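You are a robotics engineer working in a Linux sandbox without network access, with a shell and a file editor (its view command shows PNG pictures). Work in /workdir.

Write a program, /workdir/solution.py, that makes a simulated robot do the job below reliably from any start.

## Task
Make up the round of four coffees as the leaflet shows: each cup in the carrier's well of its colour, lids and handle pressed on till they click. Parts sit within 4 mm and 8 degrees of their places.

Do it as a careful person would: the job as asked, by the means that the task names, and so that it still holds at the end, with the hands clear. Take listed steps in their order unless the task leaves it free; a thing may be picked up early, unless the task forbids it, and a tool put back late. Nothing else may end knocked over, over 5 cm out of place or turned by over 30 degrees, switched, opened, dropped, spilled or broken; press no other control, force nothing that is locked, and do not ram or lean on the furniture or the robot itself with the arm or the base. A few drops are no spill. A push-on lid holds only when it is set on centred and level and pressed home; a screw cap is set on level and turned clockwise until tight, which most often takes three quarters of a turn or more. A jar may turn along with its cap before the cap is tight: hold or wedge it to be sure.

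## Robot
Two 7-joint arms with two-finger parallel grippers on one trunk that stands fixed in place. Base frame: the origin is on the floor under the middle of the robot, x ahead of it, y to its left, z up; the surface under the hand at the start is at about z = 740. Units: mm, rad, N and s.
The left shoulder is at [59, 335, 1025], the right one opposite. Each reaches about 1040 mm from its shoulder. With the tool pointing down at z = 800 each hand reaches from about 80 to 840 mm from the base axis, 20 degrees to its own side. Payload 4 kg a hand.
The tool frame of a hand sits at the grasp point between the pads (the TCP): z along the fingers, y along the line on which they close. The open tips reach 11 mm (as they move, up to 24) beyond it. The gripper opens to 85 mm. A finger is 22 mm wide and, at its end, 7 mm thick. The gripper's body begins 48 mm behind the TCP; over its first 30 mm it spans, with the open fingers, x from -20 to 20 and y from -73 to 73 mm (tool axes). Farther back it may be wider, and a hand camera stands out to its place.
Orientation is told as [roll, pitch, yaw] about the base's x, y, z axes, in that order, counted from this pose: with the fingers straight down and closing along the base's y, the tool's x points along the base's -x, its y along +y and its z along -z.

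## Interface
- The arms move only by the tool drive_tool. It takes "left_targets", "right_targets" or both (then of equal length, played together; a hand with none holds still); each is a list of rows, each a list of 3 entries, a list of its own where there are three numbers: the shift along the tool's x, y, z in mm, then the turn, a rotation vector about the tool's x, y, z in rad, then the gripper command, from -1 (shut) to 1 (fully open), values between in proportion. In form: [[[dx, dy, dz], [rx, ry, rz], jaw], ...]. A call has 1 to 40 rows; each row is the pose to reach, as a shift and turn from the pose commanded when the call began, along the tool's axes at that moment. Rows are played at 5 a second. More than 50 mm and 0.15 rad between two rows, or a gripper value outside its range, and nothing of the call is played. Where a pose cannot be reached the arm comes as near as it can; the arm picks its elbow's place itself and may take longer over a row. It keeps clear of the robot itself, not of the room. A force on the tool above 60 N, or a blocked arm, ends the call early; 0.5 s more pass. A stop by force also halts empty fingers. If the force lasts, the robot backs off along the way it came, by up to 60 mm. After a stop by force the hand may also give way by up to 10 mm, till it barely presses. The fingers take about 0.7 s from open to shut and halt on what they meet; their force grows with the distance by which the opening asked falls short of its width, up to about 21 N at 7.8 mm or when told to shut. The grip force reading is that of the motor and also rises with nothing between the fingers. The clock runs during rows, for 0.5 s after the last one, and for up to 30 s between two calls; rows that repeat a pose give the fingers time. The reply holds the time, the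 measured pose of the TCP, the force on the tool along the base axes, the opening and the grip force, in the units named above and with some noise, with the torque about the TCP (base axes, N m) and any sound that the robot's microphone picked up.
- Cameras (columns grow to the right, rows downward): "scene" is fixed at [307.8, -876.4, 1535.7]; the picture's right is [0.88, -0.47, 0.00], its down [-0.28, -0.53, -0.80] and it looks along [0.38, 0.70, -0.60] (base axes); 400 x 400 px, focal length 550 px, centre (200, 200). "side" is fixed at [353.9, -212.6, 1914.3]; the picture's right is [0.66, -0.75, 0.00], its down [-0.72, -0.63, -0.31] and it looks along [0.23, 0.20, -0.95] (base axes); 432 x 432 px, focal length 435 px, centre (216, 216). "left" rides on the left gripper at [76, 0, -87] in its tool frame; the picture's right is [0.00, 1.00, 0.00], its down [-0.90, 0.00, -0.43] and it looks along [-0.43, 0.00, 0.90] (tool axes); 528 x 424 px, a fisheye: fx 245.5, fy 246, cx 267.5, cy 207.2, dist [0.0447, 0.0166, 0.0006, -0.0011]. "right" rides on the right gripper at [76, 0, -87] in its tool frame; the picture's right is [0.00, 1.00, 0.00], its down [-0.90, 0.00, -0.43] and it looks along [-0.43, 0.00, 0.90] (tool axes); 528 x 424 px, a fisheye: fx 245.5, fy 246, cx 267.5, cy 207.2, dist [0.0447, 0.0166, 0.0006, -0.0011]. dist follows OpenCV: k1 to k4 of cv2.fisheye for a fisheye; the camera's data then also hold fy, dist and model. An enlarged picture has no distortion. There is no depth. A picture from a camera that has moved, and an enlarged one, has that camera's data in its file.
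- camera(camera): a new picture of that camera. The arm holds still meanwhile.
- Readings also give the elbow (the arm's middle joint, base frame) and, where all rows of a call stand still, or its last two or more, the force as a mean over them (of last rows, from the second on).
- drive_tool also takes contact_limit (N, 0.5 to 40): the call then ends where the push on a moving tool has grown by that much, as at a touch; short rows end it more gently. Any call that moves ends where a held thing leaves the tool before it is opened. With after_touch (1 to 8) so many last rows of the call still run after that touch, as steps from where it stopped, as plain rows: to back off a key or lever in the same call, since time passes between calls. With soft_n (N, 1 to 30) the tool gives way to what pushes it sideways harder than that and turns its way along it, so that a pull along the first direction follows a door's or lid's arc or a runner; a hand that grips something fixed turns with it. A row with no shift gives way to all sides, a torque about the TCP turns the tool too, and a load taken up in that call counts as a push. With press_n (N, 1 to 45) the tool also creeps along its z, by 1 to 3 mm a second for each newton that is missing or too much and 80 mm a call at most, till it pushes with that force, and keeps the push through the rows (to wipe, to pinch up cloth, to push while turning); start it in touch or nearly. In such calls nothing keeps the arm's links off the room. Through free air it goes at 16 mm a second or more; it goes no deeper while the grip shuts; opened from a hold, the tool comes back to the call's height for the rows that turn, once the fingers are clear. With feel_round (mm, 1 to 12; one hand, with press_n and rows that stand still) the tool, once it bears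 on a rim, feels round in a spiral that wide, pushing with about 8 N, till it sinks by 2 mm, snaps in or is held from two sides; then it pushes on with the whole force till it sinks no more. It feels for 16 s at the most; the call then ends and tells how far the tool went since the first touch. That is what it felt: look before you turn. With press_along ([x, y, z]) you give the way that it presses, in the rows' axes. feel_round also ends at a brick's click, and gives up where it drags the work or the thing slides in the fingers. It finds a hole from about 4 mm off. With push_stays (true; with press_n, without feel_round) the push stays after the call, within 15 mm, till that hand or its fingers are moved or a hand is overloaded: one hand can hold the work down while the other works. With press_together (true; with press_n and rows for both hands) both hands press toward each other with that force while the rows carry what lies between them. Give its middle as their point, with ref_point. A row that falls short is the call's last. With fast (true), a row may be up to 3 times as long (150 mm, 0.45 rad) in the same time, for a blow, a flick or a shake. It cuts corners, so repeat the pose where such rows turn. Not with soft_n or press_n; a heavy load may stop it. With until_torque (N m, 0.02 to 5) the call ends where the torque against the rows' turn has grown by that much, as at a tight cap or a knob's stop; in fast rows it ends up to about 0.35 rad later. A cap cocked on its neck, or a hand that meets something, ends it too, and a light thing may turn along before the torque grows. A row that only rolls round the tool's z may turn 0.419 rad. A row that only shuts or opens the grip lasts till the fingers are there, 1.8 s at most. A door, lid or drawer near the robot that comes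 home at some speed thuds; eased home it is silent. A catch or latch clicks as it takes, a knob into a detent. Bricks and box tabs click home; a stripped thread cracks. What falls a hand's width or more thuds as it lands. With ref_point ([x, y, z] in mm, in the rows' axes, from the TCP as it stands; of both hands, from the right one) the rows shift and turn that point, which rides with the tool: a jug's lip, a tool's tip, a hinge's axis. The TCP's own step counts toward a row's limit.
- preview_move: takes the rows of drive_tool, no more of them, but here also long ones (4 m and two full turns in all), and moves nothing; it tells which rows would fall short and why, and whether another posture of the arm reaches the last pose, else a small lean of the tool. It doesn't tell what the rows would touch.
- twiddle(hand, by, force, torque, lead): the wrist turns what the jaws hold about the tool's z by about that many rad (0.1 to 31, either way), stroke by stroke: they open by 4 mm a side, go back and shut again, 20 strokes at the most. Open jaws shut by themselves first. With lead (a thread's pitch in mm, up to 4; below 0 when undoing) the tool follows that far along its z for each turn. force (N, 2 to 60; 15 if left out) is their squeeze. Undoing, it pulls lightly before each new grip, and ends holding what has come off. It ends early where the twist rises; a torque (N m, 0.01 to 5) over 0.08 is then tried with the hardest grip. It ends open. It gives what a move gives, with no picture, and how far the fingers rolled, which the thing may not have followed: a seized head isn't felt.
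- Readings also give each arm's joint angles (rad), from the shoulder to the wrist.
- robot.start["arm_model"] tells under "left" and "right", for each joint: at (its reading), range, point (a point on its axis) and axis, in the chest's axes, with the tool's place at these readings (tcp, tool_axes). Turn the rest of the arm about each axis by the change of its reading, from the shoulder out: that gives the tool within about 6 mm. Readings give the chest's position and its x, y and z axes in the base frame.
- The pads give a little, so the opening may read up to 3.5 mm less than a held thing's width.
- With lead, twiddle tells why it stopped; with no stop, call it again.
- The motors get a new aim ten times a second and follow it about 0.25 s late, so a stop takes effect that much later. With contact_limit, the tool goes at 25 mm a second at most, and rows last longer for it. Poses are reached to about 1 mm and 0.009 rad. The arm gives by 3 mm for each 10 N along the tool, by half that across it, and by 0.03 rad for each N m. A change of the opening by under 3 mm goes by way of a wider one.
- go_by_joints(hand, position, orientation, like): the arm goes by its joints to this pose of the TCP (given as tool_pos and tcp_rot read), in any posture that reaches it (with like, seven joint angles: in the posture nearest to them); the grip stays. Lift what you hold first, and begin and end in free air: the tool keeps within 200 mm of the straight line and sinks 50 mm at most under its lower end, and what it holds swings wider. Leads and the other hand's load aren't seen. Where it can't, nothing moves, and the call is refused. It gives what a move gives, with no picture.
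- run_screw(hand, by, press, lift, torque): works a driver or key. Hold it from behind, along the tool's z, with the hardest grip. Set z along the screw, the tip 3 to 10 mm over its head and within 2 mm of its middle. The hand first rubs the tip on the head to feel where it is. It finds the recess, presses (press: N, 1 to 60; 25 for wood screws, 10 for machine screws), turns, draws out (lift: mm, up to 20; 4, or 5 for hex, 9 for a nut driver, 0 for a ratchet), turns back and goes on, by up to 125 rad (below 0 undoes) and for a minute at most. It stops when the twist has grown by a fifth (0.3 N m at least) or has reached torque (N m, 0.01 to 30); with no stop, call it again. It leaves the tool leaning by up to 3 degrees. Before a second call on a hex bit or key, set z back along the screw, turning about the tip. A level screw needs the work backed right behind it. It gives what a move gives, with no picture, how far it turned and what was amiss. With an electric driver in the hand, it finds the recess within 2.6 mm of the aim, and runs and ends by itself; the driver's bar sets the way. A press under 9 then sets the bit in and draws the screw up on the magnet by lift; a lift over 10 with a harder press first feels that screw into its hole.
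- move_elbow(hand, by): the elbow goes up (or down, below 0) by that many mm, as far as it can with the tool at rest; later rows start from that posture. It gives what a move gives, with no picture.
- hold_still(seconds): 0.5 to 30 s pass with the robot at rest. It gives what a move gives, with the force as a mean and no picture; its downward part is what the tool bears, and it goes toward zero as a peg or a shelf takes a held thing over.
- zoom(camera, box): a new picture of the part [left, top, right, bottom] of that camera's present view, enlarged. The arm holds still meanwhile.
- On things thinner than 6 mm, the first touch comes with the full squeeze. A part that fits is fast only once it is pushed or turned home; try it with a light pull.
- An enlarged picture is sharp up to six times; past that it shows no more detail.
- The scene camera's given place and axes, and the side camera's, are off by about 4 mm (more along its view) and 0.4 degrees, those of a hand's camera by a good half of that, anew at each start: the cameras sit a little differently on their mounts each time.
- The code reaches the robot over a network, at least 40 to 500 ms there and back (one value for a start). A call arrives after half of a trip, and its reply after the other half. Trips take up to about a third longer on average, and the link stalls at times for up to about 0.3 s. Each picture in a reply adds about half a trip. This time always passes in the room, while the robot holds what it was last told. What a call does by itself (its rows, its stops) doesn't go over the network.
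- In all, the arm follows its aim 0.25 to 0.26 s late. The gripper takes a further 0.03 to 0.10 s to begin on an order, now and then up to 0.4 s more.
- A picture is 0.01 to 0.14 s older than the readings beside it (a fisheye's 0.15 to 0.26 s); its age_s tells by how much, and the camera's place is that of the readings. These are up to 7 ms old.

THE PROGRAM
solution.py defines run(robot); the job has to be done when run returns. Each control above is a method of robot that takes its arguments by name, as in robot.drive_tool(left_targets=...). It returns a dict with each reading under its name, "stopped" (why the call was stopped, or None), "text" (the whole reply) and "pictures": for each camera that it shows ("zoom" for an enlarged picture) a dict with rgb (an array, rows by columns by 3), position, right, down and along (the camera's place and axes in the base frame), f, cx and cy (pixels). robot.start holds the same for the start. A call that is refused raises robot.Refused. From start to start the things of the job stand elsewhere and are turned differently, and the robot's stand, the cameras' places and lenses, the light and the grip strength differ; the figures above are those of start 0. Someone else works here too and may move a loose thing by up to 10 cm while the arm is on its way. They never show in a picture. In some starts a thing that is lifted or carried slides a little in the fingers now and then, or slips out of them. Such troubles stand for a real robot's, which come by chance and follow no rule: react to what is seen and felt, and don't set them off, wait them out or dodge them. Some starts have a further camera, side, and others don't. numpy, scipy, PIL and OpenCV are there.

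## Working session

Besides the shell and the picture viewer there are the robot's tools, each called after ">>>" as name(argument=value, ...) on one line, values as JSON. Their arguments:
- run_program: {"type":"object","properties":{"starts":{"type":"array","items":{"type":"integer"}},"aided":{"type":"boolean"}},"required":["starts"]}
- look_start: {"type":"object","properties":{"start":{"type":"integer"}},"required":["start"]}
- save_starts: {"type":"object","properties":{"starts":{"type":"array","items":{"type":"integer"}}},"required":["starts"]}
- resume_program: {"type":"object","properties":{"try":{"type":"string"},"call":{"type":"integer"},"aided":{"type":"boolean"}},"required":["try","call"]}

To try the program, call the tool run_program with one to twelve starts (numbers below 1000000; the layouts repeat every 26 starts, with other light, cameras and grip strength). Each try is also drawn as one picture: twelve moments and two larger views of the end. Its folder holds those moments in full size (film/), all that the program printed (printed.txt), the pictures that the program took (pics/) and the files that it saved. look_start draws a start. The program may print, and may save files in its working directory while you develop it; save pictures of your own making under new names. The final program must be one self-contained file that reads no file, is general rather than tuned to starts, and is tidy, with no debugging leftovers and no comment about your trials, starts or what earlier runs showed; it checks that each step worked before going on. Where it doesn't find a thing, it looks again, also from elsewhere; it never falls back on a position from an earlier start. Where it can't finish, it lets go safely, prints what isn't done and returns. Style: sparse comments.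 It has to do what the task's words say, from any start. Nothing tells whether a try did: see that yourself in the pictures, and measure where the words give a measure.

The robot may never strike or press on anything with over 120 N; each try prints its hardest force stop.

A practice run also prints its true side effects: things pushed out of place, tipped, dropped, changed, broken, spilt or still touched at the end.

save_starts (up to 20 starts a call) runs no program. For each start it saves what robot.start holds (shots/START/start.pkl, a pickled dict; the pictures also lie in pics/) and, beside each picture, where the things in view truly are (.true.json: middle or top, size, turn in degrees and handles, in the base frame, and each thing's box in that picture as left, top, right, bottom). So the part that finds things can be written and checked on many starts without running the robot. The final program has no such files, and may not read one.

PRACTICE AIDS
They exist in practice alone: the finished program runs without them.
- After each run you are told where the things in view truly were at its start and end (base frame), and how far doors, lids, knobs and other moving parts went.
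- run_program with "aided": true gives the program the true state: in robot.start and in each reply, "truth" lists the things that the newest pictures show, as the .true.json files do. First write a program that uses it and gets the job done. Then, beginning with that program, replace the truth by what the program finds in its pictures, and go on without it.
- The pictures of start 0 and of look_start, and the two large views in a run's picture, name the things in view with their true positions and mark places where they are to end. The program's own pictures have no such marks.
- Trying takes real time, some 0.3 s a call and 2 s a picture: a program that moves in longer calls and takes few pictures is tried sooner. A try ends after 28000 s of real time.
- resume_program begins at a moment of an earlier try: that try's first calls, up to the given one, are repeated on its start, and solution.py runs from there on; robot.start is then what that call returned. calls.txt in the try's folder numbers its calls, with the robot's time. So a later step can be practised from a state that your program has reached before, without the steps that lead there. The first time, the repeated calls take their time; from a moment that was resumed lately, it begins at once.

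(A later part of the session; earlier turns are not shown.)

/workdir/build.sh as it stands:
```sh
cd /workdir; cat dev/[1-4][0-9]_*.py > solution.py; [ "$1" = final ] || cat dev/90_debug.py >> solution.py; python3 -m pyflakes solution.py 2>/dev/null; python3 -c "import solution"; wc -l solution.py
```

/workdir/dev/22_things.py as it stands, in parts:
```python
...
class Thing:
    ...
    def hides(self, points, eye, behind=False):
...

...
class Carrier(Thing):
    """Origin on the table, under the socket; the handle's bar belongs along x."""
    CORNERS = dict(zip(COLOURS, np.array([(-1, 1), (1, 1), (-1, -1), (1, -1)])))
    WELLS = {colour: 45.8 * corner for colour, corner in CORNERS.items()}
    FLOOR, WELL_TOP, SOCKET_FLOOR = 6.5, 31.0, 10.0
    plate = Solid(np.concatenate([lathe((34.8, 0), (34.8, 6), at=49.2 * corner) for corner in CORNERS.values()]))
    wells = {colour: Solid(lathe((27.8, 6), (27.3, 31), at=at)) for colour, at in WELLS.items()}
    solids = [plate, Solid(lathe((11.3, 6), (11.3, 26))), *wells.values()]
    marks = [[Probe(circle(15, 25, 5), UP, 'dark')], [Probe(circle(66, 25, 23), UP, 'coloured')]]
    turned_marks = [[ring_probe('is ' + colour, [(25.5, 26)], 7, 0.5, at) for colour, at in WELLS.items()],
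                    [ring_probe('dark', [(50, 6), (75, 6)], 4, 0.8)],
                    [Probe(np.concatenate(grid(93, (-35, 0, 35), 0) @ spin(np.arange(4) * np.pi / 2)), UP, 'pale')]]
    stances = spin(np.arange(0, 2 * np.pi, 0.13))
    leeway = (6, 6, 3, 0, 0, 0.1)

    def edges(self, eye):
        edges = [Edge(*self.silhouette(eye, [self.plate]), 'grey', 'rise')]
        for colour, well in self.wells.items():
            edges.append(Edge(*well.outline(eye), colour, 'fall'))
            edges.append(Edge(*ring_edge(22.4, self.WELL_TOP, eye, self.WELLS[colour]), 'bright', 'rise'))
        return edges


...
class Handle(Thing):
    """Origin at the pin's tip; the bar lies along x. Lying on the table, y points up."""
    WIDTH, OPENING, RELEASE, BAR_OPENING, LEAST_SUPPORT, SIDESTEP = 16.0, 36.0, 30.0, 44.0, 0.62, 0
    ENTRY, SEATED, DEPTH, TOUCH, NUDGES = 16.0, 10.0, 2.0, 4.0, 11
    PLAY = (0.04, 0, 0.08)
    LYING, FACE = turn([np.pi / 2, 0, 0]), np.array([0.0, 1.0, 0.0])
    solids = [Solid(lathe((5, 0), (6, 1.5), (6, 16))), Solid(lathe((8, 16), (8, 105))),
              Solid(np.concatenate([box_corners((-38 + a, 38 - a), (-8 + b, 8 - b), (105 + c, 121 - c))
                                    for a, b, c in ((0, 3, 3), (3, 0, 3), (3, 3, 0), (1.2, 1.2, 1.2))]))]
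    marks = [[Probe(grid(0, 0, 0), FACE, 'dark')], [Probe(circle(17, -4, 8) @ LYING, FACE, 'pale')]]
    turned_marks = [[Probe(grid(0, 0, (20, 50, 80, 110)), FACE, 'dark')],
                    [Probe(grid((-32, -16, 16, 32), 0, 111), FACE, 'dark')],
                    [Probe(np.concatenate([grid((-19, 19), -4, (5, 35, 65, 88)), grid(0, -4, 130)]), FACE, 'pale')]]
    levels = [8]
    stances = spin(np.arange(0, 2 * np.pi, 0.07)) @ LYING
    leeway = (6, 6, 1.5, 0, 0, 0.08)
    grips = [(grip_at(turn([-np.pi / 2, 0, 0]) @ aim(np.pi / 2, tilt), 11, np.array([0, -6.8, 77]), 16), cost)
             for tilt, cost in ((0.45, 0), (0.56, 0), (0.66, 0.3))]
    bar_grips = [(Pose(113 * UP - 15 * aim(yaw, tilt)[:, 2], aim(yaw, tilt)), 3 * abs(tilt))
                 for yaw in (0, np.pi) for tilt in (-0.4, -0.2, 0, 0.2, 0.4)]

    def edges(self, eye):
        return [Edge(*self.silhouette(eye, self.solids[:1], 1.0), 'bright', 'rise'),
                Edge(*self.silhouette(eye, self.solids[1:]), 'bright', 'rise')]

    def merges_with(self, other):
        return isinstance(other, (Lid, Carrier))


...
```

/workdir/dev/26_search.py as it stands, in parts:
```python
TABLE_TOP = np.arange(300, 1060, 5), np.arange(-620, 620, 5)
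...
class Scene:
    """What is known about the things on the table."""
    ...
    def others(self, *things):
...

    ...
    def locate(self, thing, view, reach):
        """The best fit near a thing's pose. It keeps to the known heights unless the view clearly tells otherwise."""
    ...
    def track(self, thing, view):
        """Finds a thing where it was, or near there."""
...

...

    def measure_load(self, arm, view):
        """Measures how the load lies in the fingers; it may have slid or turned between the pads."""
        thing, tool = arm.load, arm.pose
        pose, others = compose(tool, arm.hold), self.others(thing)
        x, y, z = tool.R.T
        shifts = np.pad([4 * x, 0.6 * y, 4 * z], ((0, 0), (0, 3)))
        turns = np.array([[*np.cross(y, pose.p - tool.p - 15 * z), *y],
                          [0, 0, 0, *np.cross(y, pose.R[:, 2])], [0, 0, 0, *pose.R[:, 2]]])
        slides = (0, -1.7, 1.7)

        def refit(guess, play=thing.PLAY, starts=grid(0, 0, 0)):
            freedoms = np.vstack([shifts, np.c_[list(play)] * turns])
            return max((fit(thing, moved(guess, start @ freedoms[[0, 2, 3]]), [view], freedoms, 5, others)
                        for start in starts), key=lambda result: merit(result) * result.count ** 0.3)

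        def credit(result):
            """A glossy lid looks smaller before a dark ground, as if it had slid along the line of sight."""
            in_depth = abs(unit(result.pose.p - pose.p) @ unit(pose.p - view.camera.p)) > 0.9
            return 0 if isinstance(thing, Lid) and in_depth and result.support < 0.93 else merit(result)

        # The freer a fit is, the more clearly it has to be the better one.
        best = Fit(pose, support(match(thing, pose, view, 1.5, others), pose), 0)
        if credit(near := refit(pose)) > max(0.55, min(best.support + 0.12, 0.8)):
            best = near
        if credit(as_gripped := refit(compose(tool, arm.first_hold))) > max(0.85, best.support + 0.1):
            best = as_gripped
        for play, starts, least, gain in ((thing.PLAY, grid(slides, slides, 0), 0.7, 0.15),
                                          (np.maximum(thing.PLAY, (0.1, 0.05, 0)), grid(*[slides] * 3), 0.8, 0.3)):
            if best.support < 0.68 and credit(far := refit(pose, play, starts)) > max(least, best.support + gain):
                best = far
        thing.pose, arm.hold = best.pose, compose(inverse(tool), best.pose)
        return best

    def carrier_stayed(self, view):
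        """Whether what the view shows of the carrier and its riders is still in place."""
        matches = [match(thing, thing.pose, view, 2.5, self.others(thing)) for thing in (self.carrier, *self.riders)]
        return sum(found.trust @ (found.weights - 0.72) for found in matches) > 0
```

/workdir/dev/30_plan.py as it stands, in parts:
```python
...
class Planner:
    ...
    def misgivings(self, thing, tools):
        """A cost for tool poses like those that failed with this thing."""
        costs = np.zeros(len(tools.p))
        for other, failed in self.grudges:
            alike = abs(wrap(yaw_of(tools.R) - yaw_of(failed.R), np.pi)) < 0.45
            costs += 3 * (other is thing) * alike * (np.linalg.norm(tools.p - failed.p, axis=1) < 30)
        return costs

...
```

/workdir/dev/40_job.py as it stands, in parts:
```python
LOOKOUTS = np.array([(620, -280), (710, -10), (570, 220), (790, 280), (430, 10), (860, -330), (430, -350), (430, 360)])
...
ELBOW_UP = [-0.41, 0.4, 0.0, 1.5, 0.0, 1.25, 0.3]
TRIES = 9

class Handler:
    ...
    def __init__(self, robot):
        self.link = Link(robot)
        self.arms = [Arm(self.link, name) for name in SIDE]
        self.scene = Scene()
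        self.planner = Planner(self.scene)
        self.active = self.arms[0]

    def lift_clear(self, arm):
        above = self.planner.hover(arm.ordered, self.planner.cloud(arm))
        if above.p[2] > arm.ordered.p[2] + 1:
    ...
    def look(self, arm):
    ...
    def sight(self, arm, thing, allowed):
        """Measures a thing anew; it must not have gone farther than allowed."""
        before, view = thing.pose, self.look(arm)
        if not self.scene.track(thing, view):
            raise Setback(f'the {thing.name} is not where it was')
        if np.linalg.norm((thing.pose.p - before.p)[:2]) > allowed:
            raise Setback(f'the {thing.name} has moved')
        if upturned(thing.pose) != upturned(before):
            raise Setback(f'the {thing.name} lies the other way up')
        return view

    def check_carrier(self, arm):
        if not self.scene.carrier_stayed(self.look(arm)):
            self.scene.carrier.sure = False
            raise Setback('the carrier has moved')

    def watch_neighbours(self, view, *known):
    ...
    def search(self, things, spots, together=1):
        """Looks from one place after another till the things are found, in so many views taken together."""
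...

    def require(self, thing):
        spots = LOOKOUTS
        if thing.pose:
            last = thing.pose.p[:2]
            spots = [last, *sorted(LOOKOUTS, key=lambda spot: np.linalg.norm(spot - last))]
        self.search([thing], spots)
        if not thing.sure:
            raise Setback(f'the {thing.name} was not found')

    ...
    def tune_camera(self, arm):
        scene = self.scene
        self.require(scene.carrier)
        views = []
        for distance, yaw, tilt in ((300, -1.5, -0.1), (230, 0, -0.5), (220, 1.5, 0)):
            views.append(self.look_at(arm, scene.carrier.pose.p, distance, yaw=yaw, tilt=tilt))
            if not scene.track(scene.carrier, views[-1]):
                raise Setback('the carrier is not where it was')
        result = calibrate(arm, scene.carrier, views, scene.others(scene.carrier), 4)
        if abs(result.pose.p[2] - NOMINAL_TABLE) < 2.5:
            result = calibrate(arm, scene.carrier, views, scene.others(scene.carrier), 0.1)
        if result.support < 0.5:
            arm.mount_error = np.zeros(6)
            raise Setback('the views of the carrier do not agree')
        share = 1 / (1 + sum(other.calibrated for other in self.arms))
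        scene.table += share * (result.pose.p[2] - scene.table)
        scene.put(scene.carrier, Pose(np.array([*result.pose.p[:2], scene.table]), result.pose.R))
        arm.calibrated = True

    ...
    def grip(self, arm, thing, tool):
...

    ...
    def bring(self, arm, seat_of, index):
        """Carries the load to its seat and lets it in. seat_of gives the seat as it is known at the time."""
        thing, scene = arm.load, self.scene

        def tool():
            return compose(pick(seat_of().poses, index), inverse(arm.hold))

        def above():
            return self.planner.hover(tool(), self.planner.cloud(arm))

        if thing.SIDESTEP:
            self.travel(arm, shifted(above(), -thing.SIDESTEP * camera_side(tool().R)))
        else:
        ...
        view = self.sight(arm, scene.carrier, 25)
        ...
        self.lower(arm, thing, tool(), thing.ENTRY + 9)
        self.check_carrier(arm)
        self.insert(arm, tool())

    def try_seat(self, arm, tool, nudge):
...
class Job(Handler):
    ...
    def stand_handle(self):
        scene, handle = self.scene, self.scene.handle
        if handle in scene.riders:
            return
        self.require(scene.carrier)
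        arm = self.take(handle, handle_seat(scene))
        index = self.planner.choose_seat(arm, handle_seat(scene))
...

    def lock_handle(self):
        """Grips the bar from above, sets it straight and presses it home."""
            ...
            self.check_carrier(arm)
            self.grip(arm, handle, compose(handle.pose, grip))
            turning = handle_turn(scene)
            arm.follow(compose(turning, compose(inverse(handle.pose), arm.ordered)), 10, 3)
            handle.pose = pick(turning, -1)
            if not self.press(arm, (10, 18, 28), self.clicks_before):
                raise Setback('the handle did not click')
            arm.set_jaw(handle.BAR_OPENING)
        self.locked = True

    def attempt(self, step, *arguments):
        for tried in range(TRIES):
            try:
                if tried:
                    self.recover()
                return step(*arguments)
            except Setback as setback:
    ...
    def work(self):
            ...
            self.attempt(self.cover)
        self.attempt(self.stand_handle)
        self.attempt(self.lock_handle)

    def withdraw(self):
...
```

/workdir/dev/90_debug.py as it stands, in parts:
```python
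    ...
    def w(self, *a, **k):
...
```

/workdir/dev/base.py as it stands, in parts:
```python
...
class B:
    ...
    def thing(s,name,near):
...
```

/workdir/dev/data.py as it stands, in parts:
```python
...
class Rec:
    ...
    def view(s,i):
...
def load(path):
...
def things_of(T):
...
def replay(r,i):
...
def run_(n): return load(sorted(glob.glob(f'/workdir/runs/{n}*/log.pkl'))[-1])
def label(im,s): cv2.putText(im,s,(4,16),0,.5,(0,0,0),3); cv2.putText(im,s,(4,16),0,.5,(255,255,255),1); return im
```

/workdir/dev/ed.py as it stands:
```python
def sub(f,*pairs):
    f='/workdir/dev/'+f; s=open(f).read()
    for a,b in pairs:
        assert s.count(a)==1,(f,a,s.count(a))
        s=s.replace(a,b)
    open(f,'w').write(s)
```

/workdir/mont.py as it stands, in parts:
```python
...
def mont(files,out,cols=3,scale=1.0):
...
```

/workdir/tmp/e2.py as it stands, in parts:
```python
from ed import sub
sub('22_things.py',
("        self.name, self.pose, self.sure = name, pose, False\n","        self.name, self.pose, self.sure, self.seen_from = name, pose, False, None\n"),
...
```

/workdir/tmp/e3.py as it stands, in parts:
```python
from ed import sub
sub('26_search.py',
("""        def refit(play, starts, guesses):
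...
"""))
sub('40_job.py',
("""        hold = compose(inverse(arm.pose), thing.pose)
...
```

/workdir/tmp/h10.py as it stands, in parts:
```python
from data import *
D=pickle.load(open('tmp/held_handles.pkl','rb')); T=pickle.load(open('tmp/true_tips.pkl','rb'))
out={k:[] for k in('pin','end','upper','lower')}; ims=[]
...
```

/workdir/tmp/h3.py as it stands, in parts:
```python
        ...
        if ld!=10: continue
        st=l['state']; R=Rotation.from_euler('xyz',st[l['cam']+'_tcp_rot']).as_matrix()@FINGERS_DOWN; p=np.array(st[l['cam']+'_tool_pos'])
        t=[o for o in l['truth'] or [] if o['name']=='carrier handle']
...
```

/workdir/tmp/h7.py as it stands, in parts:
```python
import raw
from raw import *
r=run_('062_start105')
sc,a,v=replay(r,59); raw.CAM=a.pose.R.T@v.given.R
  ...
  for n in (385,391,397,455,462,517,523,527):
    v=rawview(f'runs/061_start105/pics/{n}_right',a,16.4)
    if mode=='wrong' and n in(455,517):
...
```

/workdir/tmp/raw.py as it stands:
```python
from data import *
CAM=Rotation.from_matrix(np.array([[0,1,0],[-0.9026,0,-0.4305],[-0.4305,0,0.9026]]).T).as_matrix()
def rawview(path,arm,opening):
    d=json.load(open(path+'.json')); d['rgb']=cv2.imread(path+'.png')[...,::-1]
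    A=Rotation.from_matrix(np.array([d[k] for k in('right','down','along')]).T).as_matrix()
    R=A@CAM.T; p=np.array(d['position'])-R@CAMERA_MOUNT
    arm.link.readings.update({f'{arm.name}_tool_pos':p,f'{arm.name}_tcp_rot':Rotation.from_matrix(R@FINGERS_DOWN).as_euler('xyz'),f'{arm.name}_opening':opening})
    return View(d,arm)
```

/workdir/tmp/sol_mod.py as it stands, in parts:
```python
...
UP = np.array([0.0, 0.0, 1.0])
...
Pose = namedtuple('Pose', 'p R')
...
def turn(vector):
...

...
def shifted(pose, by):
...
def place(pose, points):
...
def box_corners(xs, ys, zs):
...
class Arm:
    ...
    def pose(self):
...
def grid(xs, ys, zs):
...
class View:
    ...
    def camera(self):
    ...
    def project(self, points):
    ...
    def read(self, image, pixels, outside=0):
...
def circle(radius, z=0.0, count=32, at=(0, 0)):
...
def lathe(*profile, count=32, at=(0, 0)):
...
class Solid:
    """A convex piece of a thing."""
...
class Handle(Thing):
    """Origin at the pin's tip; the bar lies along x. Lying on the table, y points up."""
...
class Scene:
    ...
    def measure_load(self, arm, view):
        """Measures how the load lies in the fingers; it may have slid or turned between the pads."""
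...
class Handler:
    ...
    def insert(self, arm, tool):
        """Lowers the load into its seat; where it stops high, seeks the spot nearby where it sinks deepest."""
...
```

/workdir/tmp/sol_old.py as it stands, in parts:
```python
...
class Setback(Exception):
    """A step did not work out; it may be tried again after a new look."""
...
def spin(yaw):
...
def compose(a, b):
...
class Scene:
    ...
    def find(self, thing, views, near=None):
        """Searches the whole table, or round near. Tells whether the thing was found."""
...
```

View /workdir/tmp/a.png

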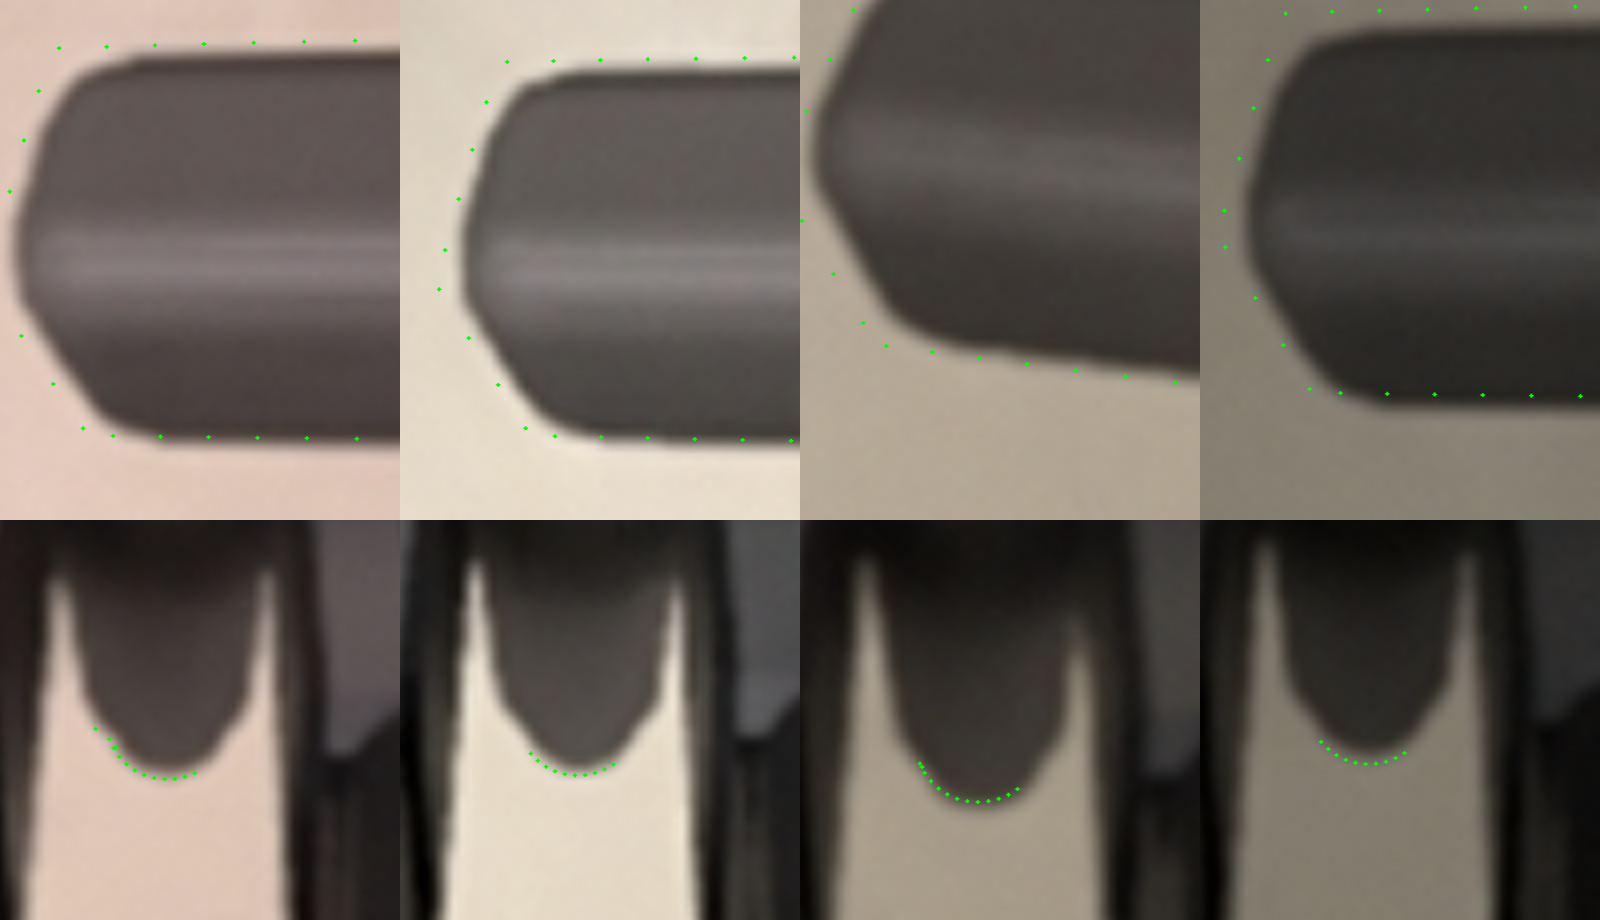

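```bash
cd /workdir && export PYTHONPATH=dev:tmp:$PYTHONPATH OMP_NUM_THREADS=1 OPENBLAS_NUM_THREADS=1; cat > tmp/h11.py <<'E'
from data import *
D=pickle.load(open('tmp/held_handles.pkl','rb')); T=pickle.load(open('tmp/true_tips.pkl','rb'))
def shape(L,c,d,pin):
    return [Solid(lathe(*pin)), Solid(lathe((8,16),(8,105))), Solid(np.concatenate([box_corners((-L+a,L-a),(-8+b,8-b),(105+e,121-e)) for a,b,e in ((0,c,c),(c,0,c),(c,c,0),(d,d,d))]))]
V={'now':shape(38,3,1.2,((5,0),(6,1.5),(6,16))),
   'a':shape(37.3,3,1.4,((4.3,0),(5.4,1.5),(5.6,16))),
   'b':shape(37.6,3.5,1.8,((4.3,0),(5.4,1.5),(5.6,16))),
   'c':shape(37.3,3,1.4,((4.0,0),(5.2,1.5),(5.6,16)))}
cache=[]
for name,log in D:
    r=Rec(log); r.old=False
    idx=[i for i,l in enumerate(log) if l['arms'][l['cam']][1]==10][-4:]
    cache.append((name,r,idx))
for ver,sol in V.items():
    Handle.solids=sol; rows=[]
    for name,r,idx in cache:
        tip,ax,n=T[name]; hold=first=None; row=[]
        for i in idx[:3]:
            sc,a,v=replay(r,i)
            if hold is None: hold=first=a.hold
            a.hold=hold; a.first_hold=first; b=sc.measure_load(a,v); hold=a.hold
            row+=[(hold.p-tip)@n,(hold.p-tip)@ax,b.support]
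        rows.append(row)
    rows=np.array(rows); print(ver,'\n mean',rows.mean(0),'\n sd  ',rows.std(0),'\n min ',rows.min(0),'\n max ',rows.max(0),flush=True)
E
python3 tmp/h11.py
```

```text
now 
 mean [-0.64 -2.02  0.94 -1.19 -1.81  0.95 -0.39 -2.    0.9 ] 
 sd   [1.27 0.49 0.04 0.51 0.46 0.02 1.   0.46 0.05] 
 min  [-2.57 -4.49  0.8  -3.09 -4.14  0.91 -2.87 -4.34  0.73] 
 max  [ 4.13 -1.14  0.99  0.18 -1.1   0.99  2.06 -1.29  0.98]
a 
 mean [-0.21 -0.64  0.96 -0.22 -0.44  0.99 -1.01 -0.45  0.94] 
 sd   [1.21 0.53 0.04 0.51 0.5  0.01 1.46 0.46 0.05] 
 min  [-2.57 -3.07  0.81 -2.1  -2.74  0.95 -4.71 -2.63  0.76] 
 max  [5.05 0.01 1.   1.11 0.28 1.   1.92 0.2  1.  ]
b 
 mean [-0.4  -0.06  0.94 -0.12  0.07  0.91 -1.11 -0.04  0.9 ] 
 sd   [1.09 0.59 0.07 0.51 0.46 0.09 1.09 0.42 0.07] 
 min  [-3.   -2.45  0.64 -1.97 -2.19  0.66 -4.17 -2.27  0.71] 
 max  [5.14 1.76 1.   1.21 0.94 1.   2.19 0.62 1.  ]
c 
 mean [-0.08 -0.64  0.96 -0.01 -0.44  0.98 -0.85 -0.45  0.93] 
 sd   [1.24 0.52 0.04 0.52 0.5  0.02 1.45 0.46 0.05] 
 min  [-2.57 -3.07  0.84 -1.87 -2.74  0.95 -4.62 -2.63  0.76] 
 max  [5.24 0.01 1.   1.35 0.28 1.   2.11 0.2  1.  ]
```

```bash
cd /workdir && export PYTHONPATH=dev:tmp:$PYTHONPATH OMP_NUM_THREADS=1 OPENBLAS_NUM_THREADS=1; cat > tmp/e4.py <<'E'
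from ed import sub
sub('22_things.py',
("""    solids = [Solid(lathe((5, 0), (6, 1.5), (6, 16))), Solid(lathe((8, 16), (8, 105))),
              Solid(np.concatenate([box_corners((-38 + a, 38 - a), (-8 + b, 8 - b), (105 + c, 121 - c))
                                    for a, b, c in ((0, 3, 3), (3, 0, 3), (3, 3, 0), (1.2, 1.2, 1.2))]))]""",
"""    solids = [Solid(lathe((4, 0), (5.2, 1.5), (5.6, 16))), Solid(lathe((8, 16), (8, 105))),
              Solid(np.concatenate([box_corners((-37.3 + a, 37.3 - a), (-8 + b, 8 - b), (105 + c, 121 - c))
                                    for a, b, c in ((0, 3, 3), (3, 0, 3), (3, 3, 0), (1.4, 1.4, 1.4))]))]"""))
sub('26_search.py',
("""    def measure_load(self, arm, view):
""","""    def before_table(self, point, view, others):
        \"\"\"Whether the view shows the point with nothing but the table behind it.\"\"\"
        eye = view.camera.p
        spot = point + (point - eye) * (point[2] - self.table) / max(eye[2] - point[2], 1)
        on_table = all(span[0] + 50 < at < span[-1] for at, span in zip(spot, TABLE_TOP))
        return on_table and not any(other.hides(point[None], eye, behind=True)[0] for other in others)

    def measure_load(self, arm, view):
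"""),
("""        slides = (0, -1.7, 1.7)

        def refit(guess, play=thing.PLAY, starts=grid(0, 0, 0)):
""","""        slides = (0, -1.7, 1.7)
        # Only a clear sight of the far end tells a small swing from a slide.
        usual = np.multiply(thing.PLAY, (self.before_table(pose.p, view, others), 1, 1))

        def refit(guess, play=usual, starts=grid(0, 0, 0)):
"""),
("""((thing.PLAY, grid(slides, slides, 0), 0.7, 0.15),
                                          (np.maximum(thing.PLAY, (0.1, 0.05, 0))""","""((usual, grid(slides, slides, 0), 0.7, 0.15),
                                          (np.maximum(usual, (0.1, 0.05, 0))"""))
E
python3 tmp/e4.py; python3 tmp/h7.py; cat > tmp/h12.py <<'E'
from data import *
D=pickle.load(open('tmp/held_handles.pkl','rb')); T=pickle.load(open('tmp/true_tips.pkl','rb'))
rng=np.random.default_rng(0)
for mode in ('plain','swung','slid'):
    rows=[]
    for name,log in D:
        r=Rec(log); r.old=False
        idx=[i for i,l in enumerate(log) if l['arms'][l['cam']][1]==10][-4:]
        tip,ax,n=T[name]; hold=first=None; row=[]
        for k,i in enumerate(idx[:3]):
            sc,a,v=replay(r,i)
            if hold is None: hold=first=a.hold
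            if k==1 and mode=='swung':   # as if it had really swung since the last look
                R=turn([0,rng.uniform(-.15,.15),0]); c=np.array([0,0,15.]); hold=first=Pose(c+R@(first.p-c),R@first.R)
            if k==2 and mode=='slid': hold=first=shifted(hold,rng.uniform(-6,6,3)*[1,0,1])
            a.hold=hold; a.first_hold=first; b=sc.measure_load(a,v); hold=a.hold
            row+=[(hold.p-tip)@n,b.support,sc.before_table(a.load.pose.p,v,sc.others(a.load))]
        rows.append(row)
    rows=np.array(rows); print(mode,'\n mean',rows.mean(0),'\n sd  ',rows.std(0),'\n min ',rows.min(0),'\n max ',rows.max(0),'\n',np.sort(abs(rows[:,6]))[-12:],flush=True)
E
python3 tmp/h12.py
```

```text
normal tip [-57.9   0.   59.6] top [37.9 -0.  -0.4] swing 57.9
385 before 0.78 after 0.83/72 tip [-57.5  -0.3  60. ] top [38.2 -0.3 -0.1] swing 57.9
391 before 0.89 after 0.97/71 tip [-57.9  -0.2  59. ] top [38.3 -0.2 -0.2] swing 58.4
397 before 0.91 after 0.96/47 tip [-57.9  -0.2  59.2] top [38.3 -0.2 -0. ] swing 58.4
455 before 0.96 after 0.97/72 tip [-58.   -0.1  58.9] top [38.3 -0.1 -0.1] swing 58.5
462 before 0.94 after 0.94/50 tip [-58.   -0.1  59. ] top [38.3 -0.1 -0. ] swing 58.5
517 before 0.97 after 0.97/72 tip [-58.2  -0.1  58.9] top [38.2 -0.1  0.1] swing 58.6
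523 before 0.88 after 0.88/50 tip [-58.2  -0.   59.1] top [38.2 -0.   0.2] swing 58.6
527 before 0.21 after 0.90/41 tip [-59.1  -0.2  58. ] top [37.4 -0.2 -0.9] swing 58.6
wrong tip [-57.9   0.   59.6] top [37.9 -0.  -0.4] swing 57.9
385 before 0.78 after 0.83/72 tip [-57.5  -0.3  60. ] top [38.2 -0.3 -0.1] swing 57.9
391 before 0.89 after 0.97/71 tip [-57.9  -0.2  59. ] top [38.3 -0.2 -0.2] swing 58.4
397 before 0.91 after 0.96/47 tip [-57.9  -0.2  59.2] top [38.3 -0.2 -0. ] swing 58.4
   spoiled tip [-51.5  -0.2  68.5] top [38.3 -0.2 -0. ] swing 52.6
455 before 0.83 after 0.97/72 tip [-58.   -0.2  58.9] top [38.3 -0.1 -0.1] swing 58.5
462 before 0.94 after 0.94/50 tip [-58.   -0.1  59. ] top [38.3 -0.1 -0. ] swing 58.5
   spoiled tip [-63.4  -0.1  49.1] top [38.3 -0.1 -0. ] swing 64.2
517 before 0.79 after 0.97/73 tip [-58.2  -0.1  58.9] top [38.2 -0.1  0.1] swing 58.6
523 before 0.88 after 0.88/50 tip [-58.2  -0.   59.1] top [38.2 -0.1  0.2] swing 58.6
527 before 0.21 after 0.90/41 tip [-59.1  -0.2  57.9] top [37.4 -0.2 -0.9] swing 58.6
plain 
 mean [-0.27  0.96  0.4  -0.06  0.98  0.79 -0.21  0.93  0.  ] 
 sd   [0.6  0.04 0.49 0.53 0.02 0.41 0.48 0.05 0.  ] 
 min  [-2.44  0.83  0.   -1.87  0.88  0.   -1.91  0.75  0.  ] 
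 max  [0.84 1.   1.   1.34 1.   1.   0.65 1.   0.  ] 
 [0.49 0.51 0.53 0.62 0.65 0.81 0.85 0.89 0.96 1.28 1.77 1.91]
swung 
 mean [-0.27  0.96  0.4   1.02  0.94  0.79  0.87  0.92  0.  ] 
 sd   [0.6  0.04 0.49 6.62 0.08 0.41 6.56 0.05 0.  ] 
 min  [ -2.44   0.83   0.   -15.93   0.77   0.   -15.9    0.75   0.  ] 
 max  [ 0.84  1.    1.   17.19  1.    1.   16.77  1.    0.  ] 
 [ 9.9  10.94 11.08 11.61 12.19 12.62 12.81 13.75 14.49 15.9  15.99 16.77]
slid 
 mean [-0.27  0.96  0.4  -0.06  0.98  0.79 -0.07  0.88  0.  ] 
 sd   [0.6  0.04 0.49 0.53 0.02 0.41 0.91 0.2  0.  ] 
 min  [-2.44  0.83  0.   -1.87  0.88  0.   -1.92  0.    0.  ] 
 max  [0.84 1.   1.   1.34 1.   1.   5.16 1.   0.  ] 
 [0.6  0.66 0.81 0.86 0.88 0.95 1.31 1.66 1.78 1.91 1.92 5.16]
```

```bash
cd /workdir && export PYTHONPATH=dev:tmp:$PYTHONPATH OMP_NUM_THREADS=1 OPENBLAS_NUM_THREADS=1; cat > tmp/h13.py <<'E'
import raw
from raw import *
D=pickle.load(open('tmp/held_handles.pkl','rb'))
def stat(sc,v):
    c=sc.carrier.pose
    g=lambda P: v.read(v.channels['grey'],v.project(place(c,P)))
    hole=np.median(g(lathe((1.5,26),(3,26),count=8))); ring=g(circle(9,26,16))
    return hole/np.median(ring), hole/np.quantile(ring,.25)
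def crop(sc,v):
    c=v.project(sc.carrier.pose.p+26*UP); k=3
    im=cv2.warpAffine(v.rgb.astype(np.uint8),np.array([[k,0,75-c[0]*k],[0,k,75-c[1]*k]]),(150,150),flags=cv2.INTER_CUBIC)[...,::-1]
    return np.uint8(255*(im/255)**.6)
A=[];B=[];ia=[];ib=[]
for name,log in D:
    r=Rec(log); r.old=False
    idx=[i for i,l in enumerate(log) if l['arms'][l['cam']][1]==10][-4:]
    sc,a,v=replay(r,idx[2]); A.append(stat(sc,v)); ia.append(label(crop(sc,v),f'{A[-1][0]:.2f}'))
    sc,a,v=replay(r,idx[3]); B.append(stat(sc,v)); ib.append(label(crop(sc,v),f'{B[-1][0]:.2f}'))
print('above',np.sort(np.array(A)[:,0])); print('in',np.sort(np.array(B)[:,0])); print('in',np.sort(np.array(B)[:,1]))
r=run_('062_start105'); sc,a,v=replay(r,61); raw.CAM=a.pose.R.T@v.given.R
for n in (397,462,523,527):
    v=rawview(f'runs/061_start105/pics/{n}_right',a,16.4); print(n,stat(sc,v)); ia.insert(0,label(crop(sc,v),str(n)))
o=np.argsort(np.array(B)[:,0])
mont(ia[:20]+[ib[i] for i in o[:30]],'tmp/a.png',10)
E
python3 tmp/h13.py
```

```text
above [0.5  0.55 0.57 0.59 0.6  0.6  0.6  0.61 0.61 0.62 0.63 0.63 0.65 0.67 0.67 0.67 0.67 0.67 0.67 0.67 0.67 0.67 0.68 0.68 0.69 0.7  0.71 0.72 0.72 0.72 0.72 0.73 0.74
 0.74 0.74 0.75 0.75 0.76 0.77 0.78 0.8  0.8  0.8  0.8  0.81 0.81 0.81 0.82 0.82 0.83 0.84 0.86 0.87 0.88 0.89 0.91 0.92 0.93]
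in [0.65 0.65 0.65 0.66 0.66 0.67 0.67 0.67 0.68 0.68 0.68 0.69 0.71 0.71 0.71 0.72 0.72 0.72 0.72 0.73 0.74 0.75 0.75 0.75 0.75 0.76 0.76 0.77 0.78 0.78 0.78 0.79 0.79
 0.8  0.8  0.81 0.81 0.82 0.82 0.82 0.82 0.82 0.83 0.85 0.85 0.86 0.87 0.89 0.89 0.89 0.89 0.91 0.92 0.96 0.97 0.97 0.97 0.97]
in [0.75 0.78 0.81 0.84 0.85 0.86 0.86 0.87 0.87 0.87 0.87 0.87 0.89 0.89 0.89 0.89 0.9  0.9  0.91 0.92 0.93 0.93 0.94 0.94 0.94 0.94 0.95 0.96 0.96 0.97 0.97 0.97 0.97
 0.98 0.98 0.98 0.98 0.99 1.01 1.01 1.02 1.04 1.04 1.05 1.06 1.08 1.08 1.1  1.1  1.1  1.11 1.13 1.15 1.16 1.16 1.18 1.27 1.34]
397 (np.float32(0.38878548), np.float32(0.4199197))
462 (np.float32(0.2668037), np.float32(0.3575084))
523 (np.float32(0.21321385), np.float32(0.26441306))
527 (np.float32(0.19692416), np.float32(0.2700594))
```

View /workdir/tmp/a.png

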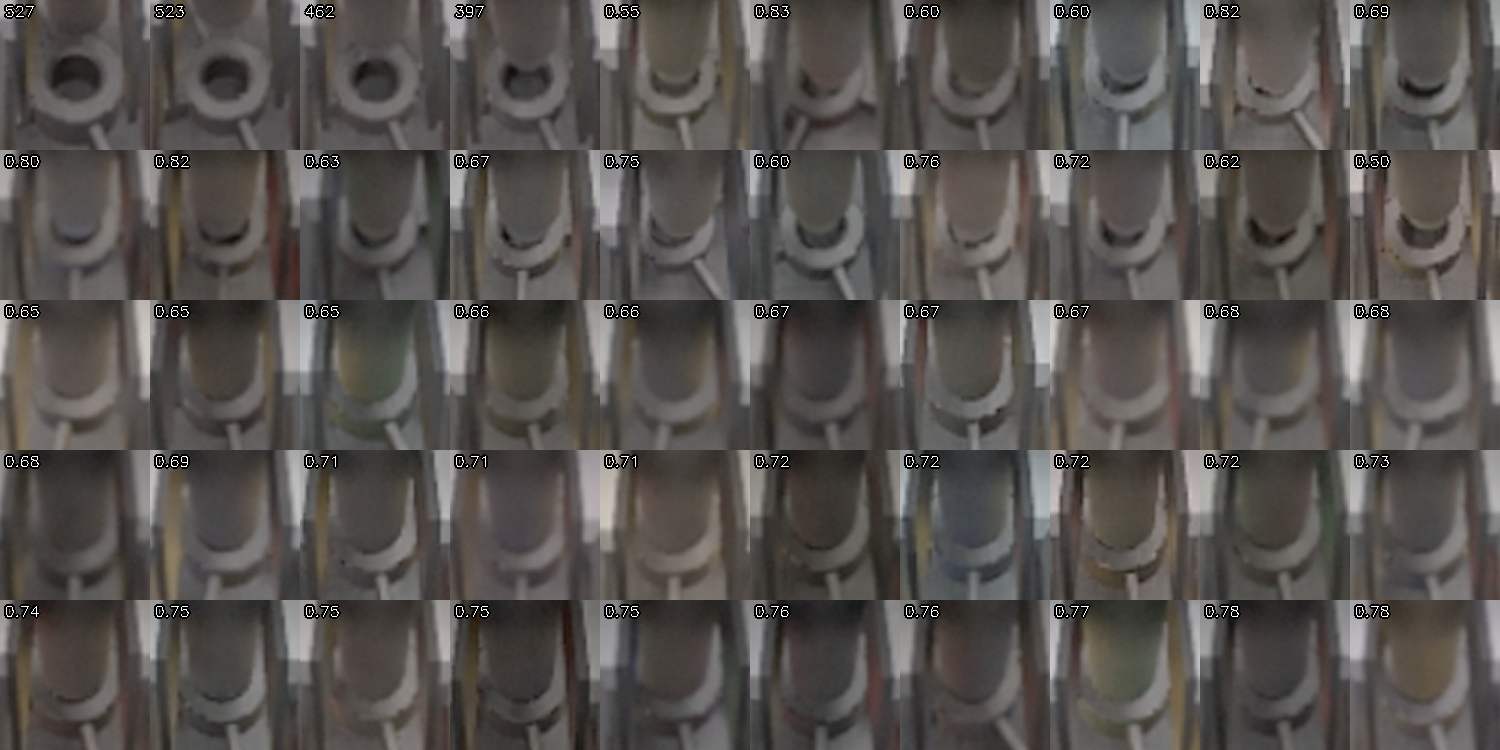

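```bash
cd /workdir && export PYTHONPATH=dev:tmp:$PYTHONPATH OMP_NUM_THREADS=1 OPENBLAS_NUM_THREADS=1; cat > tmp/e5.py <<'E'
from ed import sub
sub('22_things.py',
("FLOOR, WELL_TOP, SOCKET_FLOOR = 6.5, 31.0, 10.0","FLOOR, WELL_TOP, SOCKET_FLOOR, SOCKET_TOP = 6.5, 31.0, 10.0, 26.0"),
("Solid(lathe((11.3, 6), (11.3, 26)))","Solid(lathe((11.3, 6), (11.3, SOCKET_TOP)))"))
sub('26_search.py',
("""    def carrier_stayed(self, view):
""","""    def socket_is_empty(self, view):
        \"\"\"An empty socket's hole is much darker than its rim.\"\"\"
        rings = (place(self.carrier.pose, circle(radius, Carrier.SOCKET_TOP, 16)) for radius in (2.2, 9))
        hole, rim = (view.read(view.channels['grey'], view.project(ring)) for ring in rings)
        return np.median(hole) < 0.55 * np.quantile(rim, 0.25)

    def carrier_stayed(self, view):
"""))
sub('30_plan.py',
("(np.linalg.norm(tools.p - failed.p, axis=1) < 30)","(np.linalg.norm((tools.p - failed.p)[:, :2], axis=1) < 30)"))
sub('40_job.py',
("""        self.active = self.arms[0]

""","""        self.active = self.arms[0]
        self.searches = 0

"""),
("""        if not self.scene.track(thing, view):
            raise Setback(f'the {thing.name} is not where it was')
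""","""        if not self.scene.track(thing, view):
            self.planner.grudges.append((thing, arm.pose))
            raise Setback(f'the {thing.name} is not where it was')
"""),
("""        if not self.scene.carrier_stayed(self.look(arm)):
            self.scene.carrier.sure = False
            raise Setback('the carrier has moved')
""","""        view = self.look(arm)
        if not self.scene.carrier_stayed(view):
            self.scene.carrier.sure = False
            raise Setback('the carrier has moved')
        return view
"""),
("""    def require(self, thing):
        spots = LOOKOUTS
""","""    def require(self, thing):
        \"\"\"Seeks a thing whose place is in doubt, each time from slightly different places.\"\"\"
        if thing.sure:
            return
        spots = LOOKOUTS
"""),
("""        self.search([thing], spots)
""","""        self.searches += 1
        self.search([thing], np.array(spots) + 50 * spin(2.4 * self.searches)[:2, 0])
"""),
("""        if handle in scene.riders:
            return
        self.require(scene.carrier)
""","""        self.require(scene.carrier)
"""),
("""        self.check_carrier(arm)
        scene.riders.append(handle)
""","""        if scene.socket_is_empty(self.check_carrier(arm)):
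            raise Setback('the handle went down beside its socket')
        scene.riders.append(handle)
"""),
("""            self.grip(arm, handle, compose(handle.pose, grip))
            turning""","""            try:
                self.grip(arm, handle, compose(handle.pose, grip))
            finally:
                if arm.opening < handle.WIDTH / 2:
                    scene.riders.remove(handle)
            turning"""),
("""        self.locked = True

""","""        self.locked = True

    def fit_handle(self):
        if self.scene.handle not in self.scene.riders:
            self.stand_handle()
        self.lock_handle()

"""),
("""        self.attempt(self.stand_handle)
        self.attempt(self.lock_handle)
""","""        self.attempt(self.fit_handle)
"""),
("TRIES = 9","TRIES = 10"))
E
python3 tmp/e5.py; cat > tmp/c1.py <<'E'
# first close look at each cup, with the cup put at the wrong level along a slanting line of sight
from data import *
import sol_old as O, types
rng=np.random.default_rng(1); newloc=Scene.locate; oldloc=types.FunctionType(O.Scene.locate.__code__,S.__dict__)
res={'old':[],'new':[]}
for f in sorted(glob.glob('/workdir/runs/0[56][0-9]_*/log.pkl'))[-36:]:
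    r=load(f)
    for i,l in enumerate(r.log):
        me,ld,hd=l['arms'][l['cam']]
        if ld is not None or i<9: continue
        st=l['state']; p=np.array(st[l['cam']+'_tool_pos'])
        near=[t for t in things_of(l['truth'] or []) if isinstance(t,Cup) and np.linalg.norm((t.pose.p-p)[:2])<32 and 35<p[2]-t.pose.p[2]<90 and abs(t.pose.p[2]-801)>4]
        if not near or abs(st[l['cam']+'_opening']-76)>3: continue
        T=near[0]; ang=rng.uniform(0,7); sl=rng.uniform(.4,.9); d=np.array([np.cos(ang)*np.sin(sl),np.sin(ang)*np.sin(sl),np.cos(sl)])
        dz=-17 if T.pose.p[2]>803 else 17; noise=rng.normal(0,1.5,3)*[1,1,0]
        for ver in res:
            sc,a,v=replay(r,i); Scene.locate=oldloc if ver=='old' else newloc
            c=[c for c in sc.cups if c.name==T.name][0]
            for t in sc.things: t.seen_from=v.camera.p
            c.pose=Pose(T.pose.p+d*dz/d[2]+noise,np.eye(3)); c.seen_from=T.pose.p+450*d
            ok=sc.track(c,v); e=c.pose.p-T.pose.p
            res[ver].append((ok,np.linalg.norm(e[:2]),abs(e[2]),dz<0))
        if not(res['new'][-1][0] and res['new'][-1][1]<2.5 and res['new'][-1][2]<4): print(f[14:-8],i,T.name,np.array(res['old'][-1]),np.array(res['new'][-1]),flush=True)
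for ver,x in res.items():
    x=np.array(x); good=(x[:,0]>0)&(x[:,1]<2.5)&(x[:,2]<4); print(ver,len(x),'good',good.sum(),'lost',(x[:,0]==0).sum(),'wrong',((x[:,0]>0)&~good).sum(),'on tray',x[:,3].sum())
E
time python3 tmp/c1.py
```

```text
old 136 good 110 lost 26 wrong 0 on tray 49.0
new 136 good 136 lost 0 wrong 0 on tray 49.0
real	1m17.664s
user	1m16.512s
sys	0m0.904s
```

```bash
cd /workdir && export PYTHONPATH=dev:tmp:$PYTHONPATH OMP_NUM_THREADS=1 OPENBLAS_NUM_THREADS=1; cat > tmp/h14.py <<'E'
from data import *
import sol_old as O
new=Handle.solids; old=[Solid(s.points) for s in O.Handle.solids]
res={(ver,k):[] for ver in('old','new') for k in('survey','hover','close')}
for f in sorted(glob.glob('/workdir/runs/0[56][0-9]_*/log.pkl'))[-36:]:
    r=load(f)
    held=[i for i,l in enumerate(r.log) if l['arms'][l['cam']][1]==10]
    if not held: continue
    for k,i in (('survey',2),('hover',held[0]-2),('close',held[0]-1)):
        for ver in('old','new'):
            Handle.solids=old if ver=='old' else new
            Handle.merges_with=(lambda s,o: isinstance(o,Lid)) if ver=='old' else (lambda s,o: isinstance(o,(Lid,Carrier)))
            sc,a,v=replay(r,3 if k=='survey' else i)
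            for t in sc.things: t.seen_from=v.camera.p
            if k=='survey':
                views=[r.view(j) for j in range(3)]; sc.handle.pose=None; ok=sc.find(sc.handle,views); tr=[t for w in views for t in things_of(w.truth) if t.name=='handle']; sup=0
            else:
                sup=sc.locate(sc.handle,v,6).support; ok=sc.track(sc.handle,v); tr=[t for t in things_of(v.truth) if t.name=='handle']
            if not tr: continue
            e=np.zeros(3)
            if ok: h=sc.handle.pose; e=(h.p+60.5*h.R[:,2]-tr[0].pose.p-60.5*tr[0].pose.R[:,2])@h.R
            res[ver,k].append((ok,sup,e[0],e[2]))
for k,x in res.items(): x=np.array(x); print(k,len(x),'found',x[:,0].sum(),'mean',x.mean(0)[1:],'sd',x.std(0)[1:],'min sup',x[:,1].min().round(2),'max',abs(x[:,2:]).max(0))
E
time python3 tmp/h14.py; sh build.sh
```

```text
('old', 'survey') 33 found 33.0 mean [ 0.    0.13 -0.23] sd [0.   1.49 2.34] min sup 0.0 max [3.78 5.09]
('old', 'hover') 33 found 33.0 mean [ 0.85 -0.14 -0.86] sd [0.01 0.4  0.64] min sup 0.82 max [0.83 3.49]
('old', 'close') 33 found 33.0 mean [ 0.91 -0.08 -0.61] sd [0.05 0.44 1.25] min sup 0.78 max [1.11 3.86]
('new', 'survey') 33 found 33.0 mean [ 0.    0.16 -0.58] sd [0.   1.48 2.51] min sup 0.0 max [3.79 5.37]
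('new', 'hover') 33 found 33.0 mean [ 0.86 -0.15 -0.84] sd [0.03 0.4  0.63] min sup 0.82 max [0.84 3.45]
('new', 'close') 33 found 33.0 mean [ 0.93 -0.09 -0.34] sd [0.06 0.44 1.17] min sup 0.73 max [1.08 3.6 ]
1743 solution.py
real	0m47.554s
user	0m46.909s
sys	0m0.836s
```

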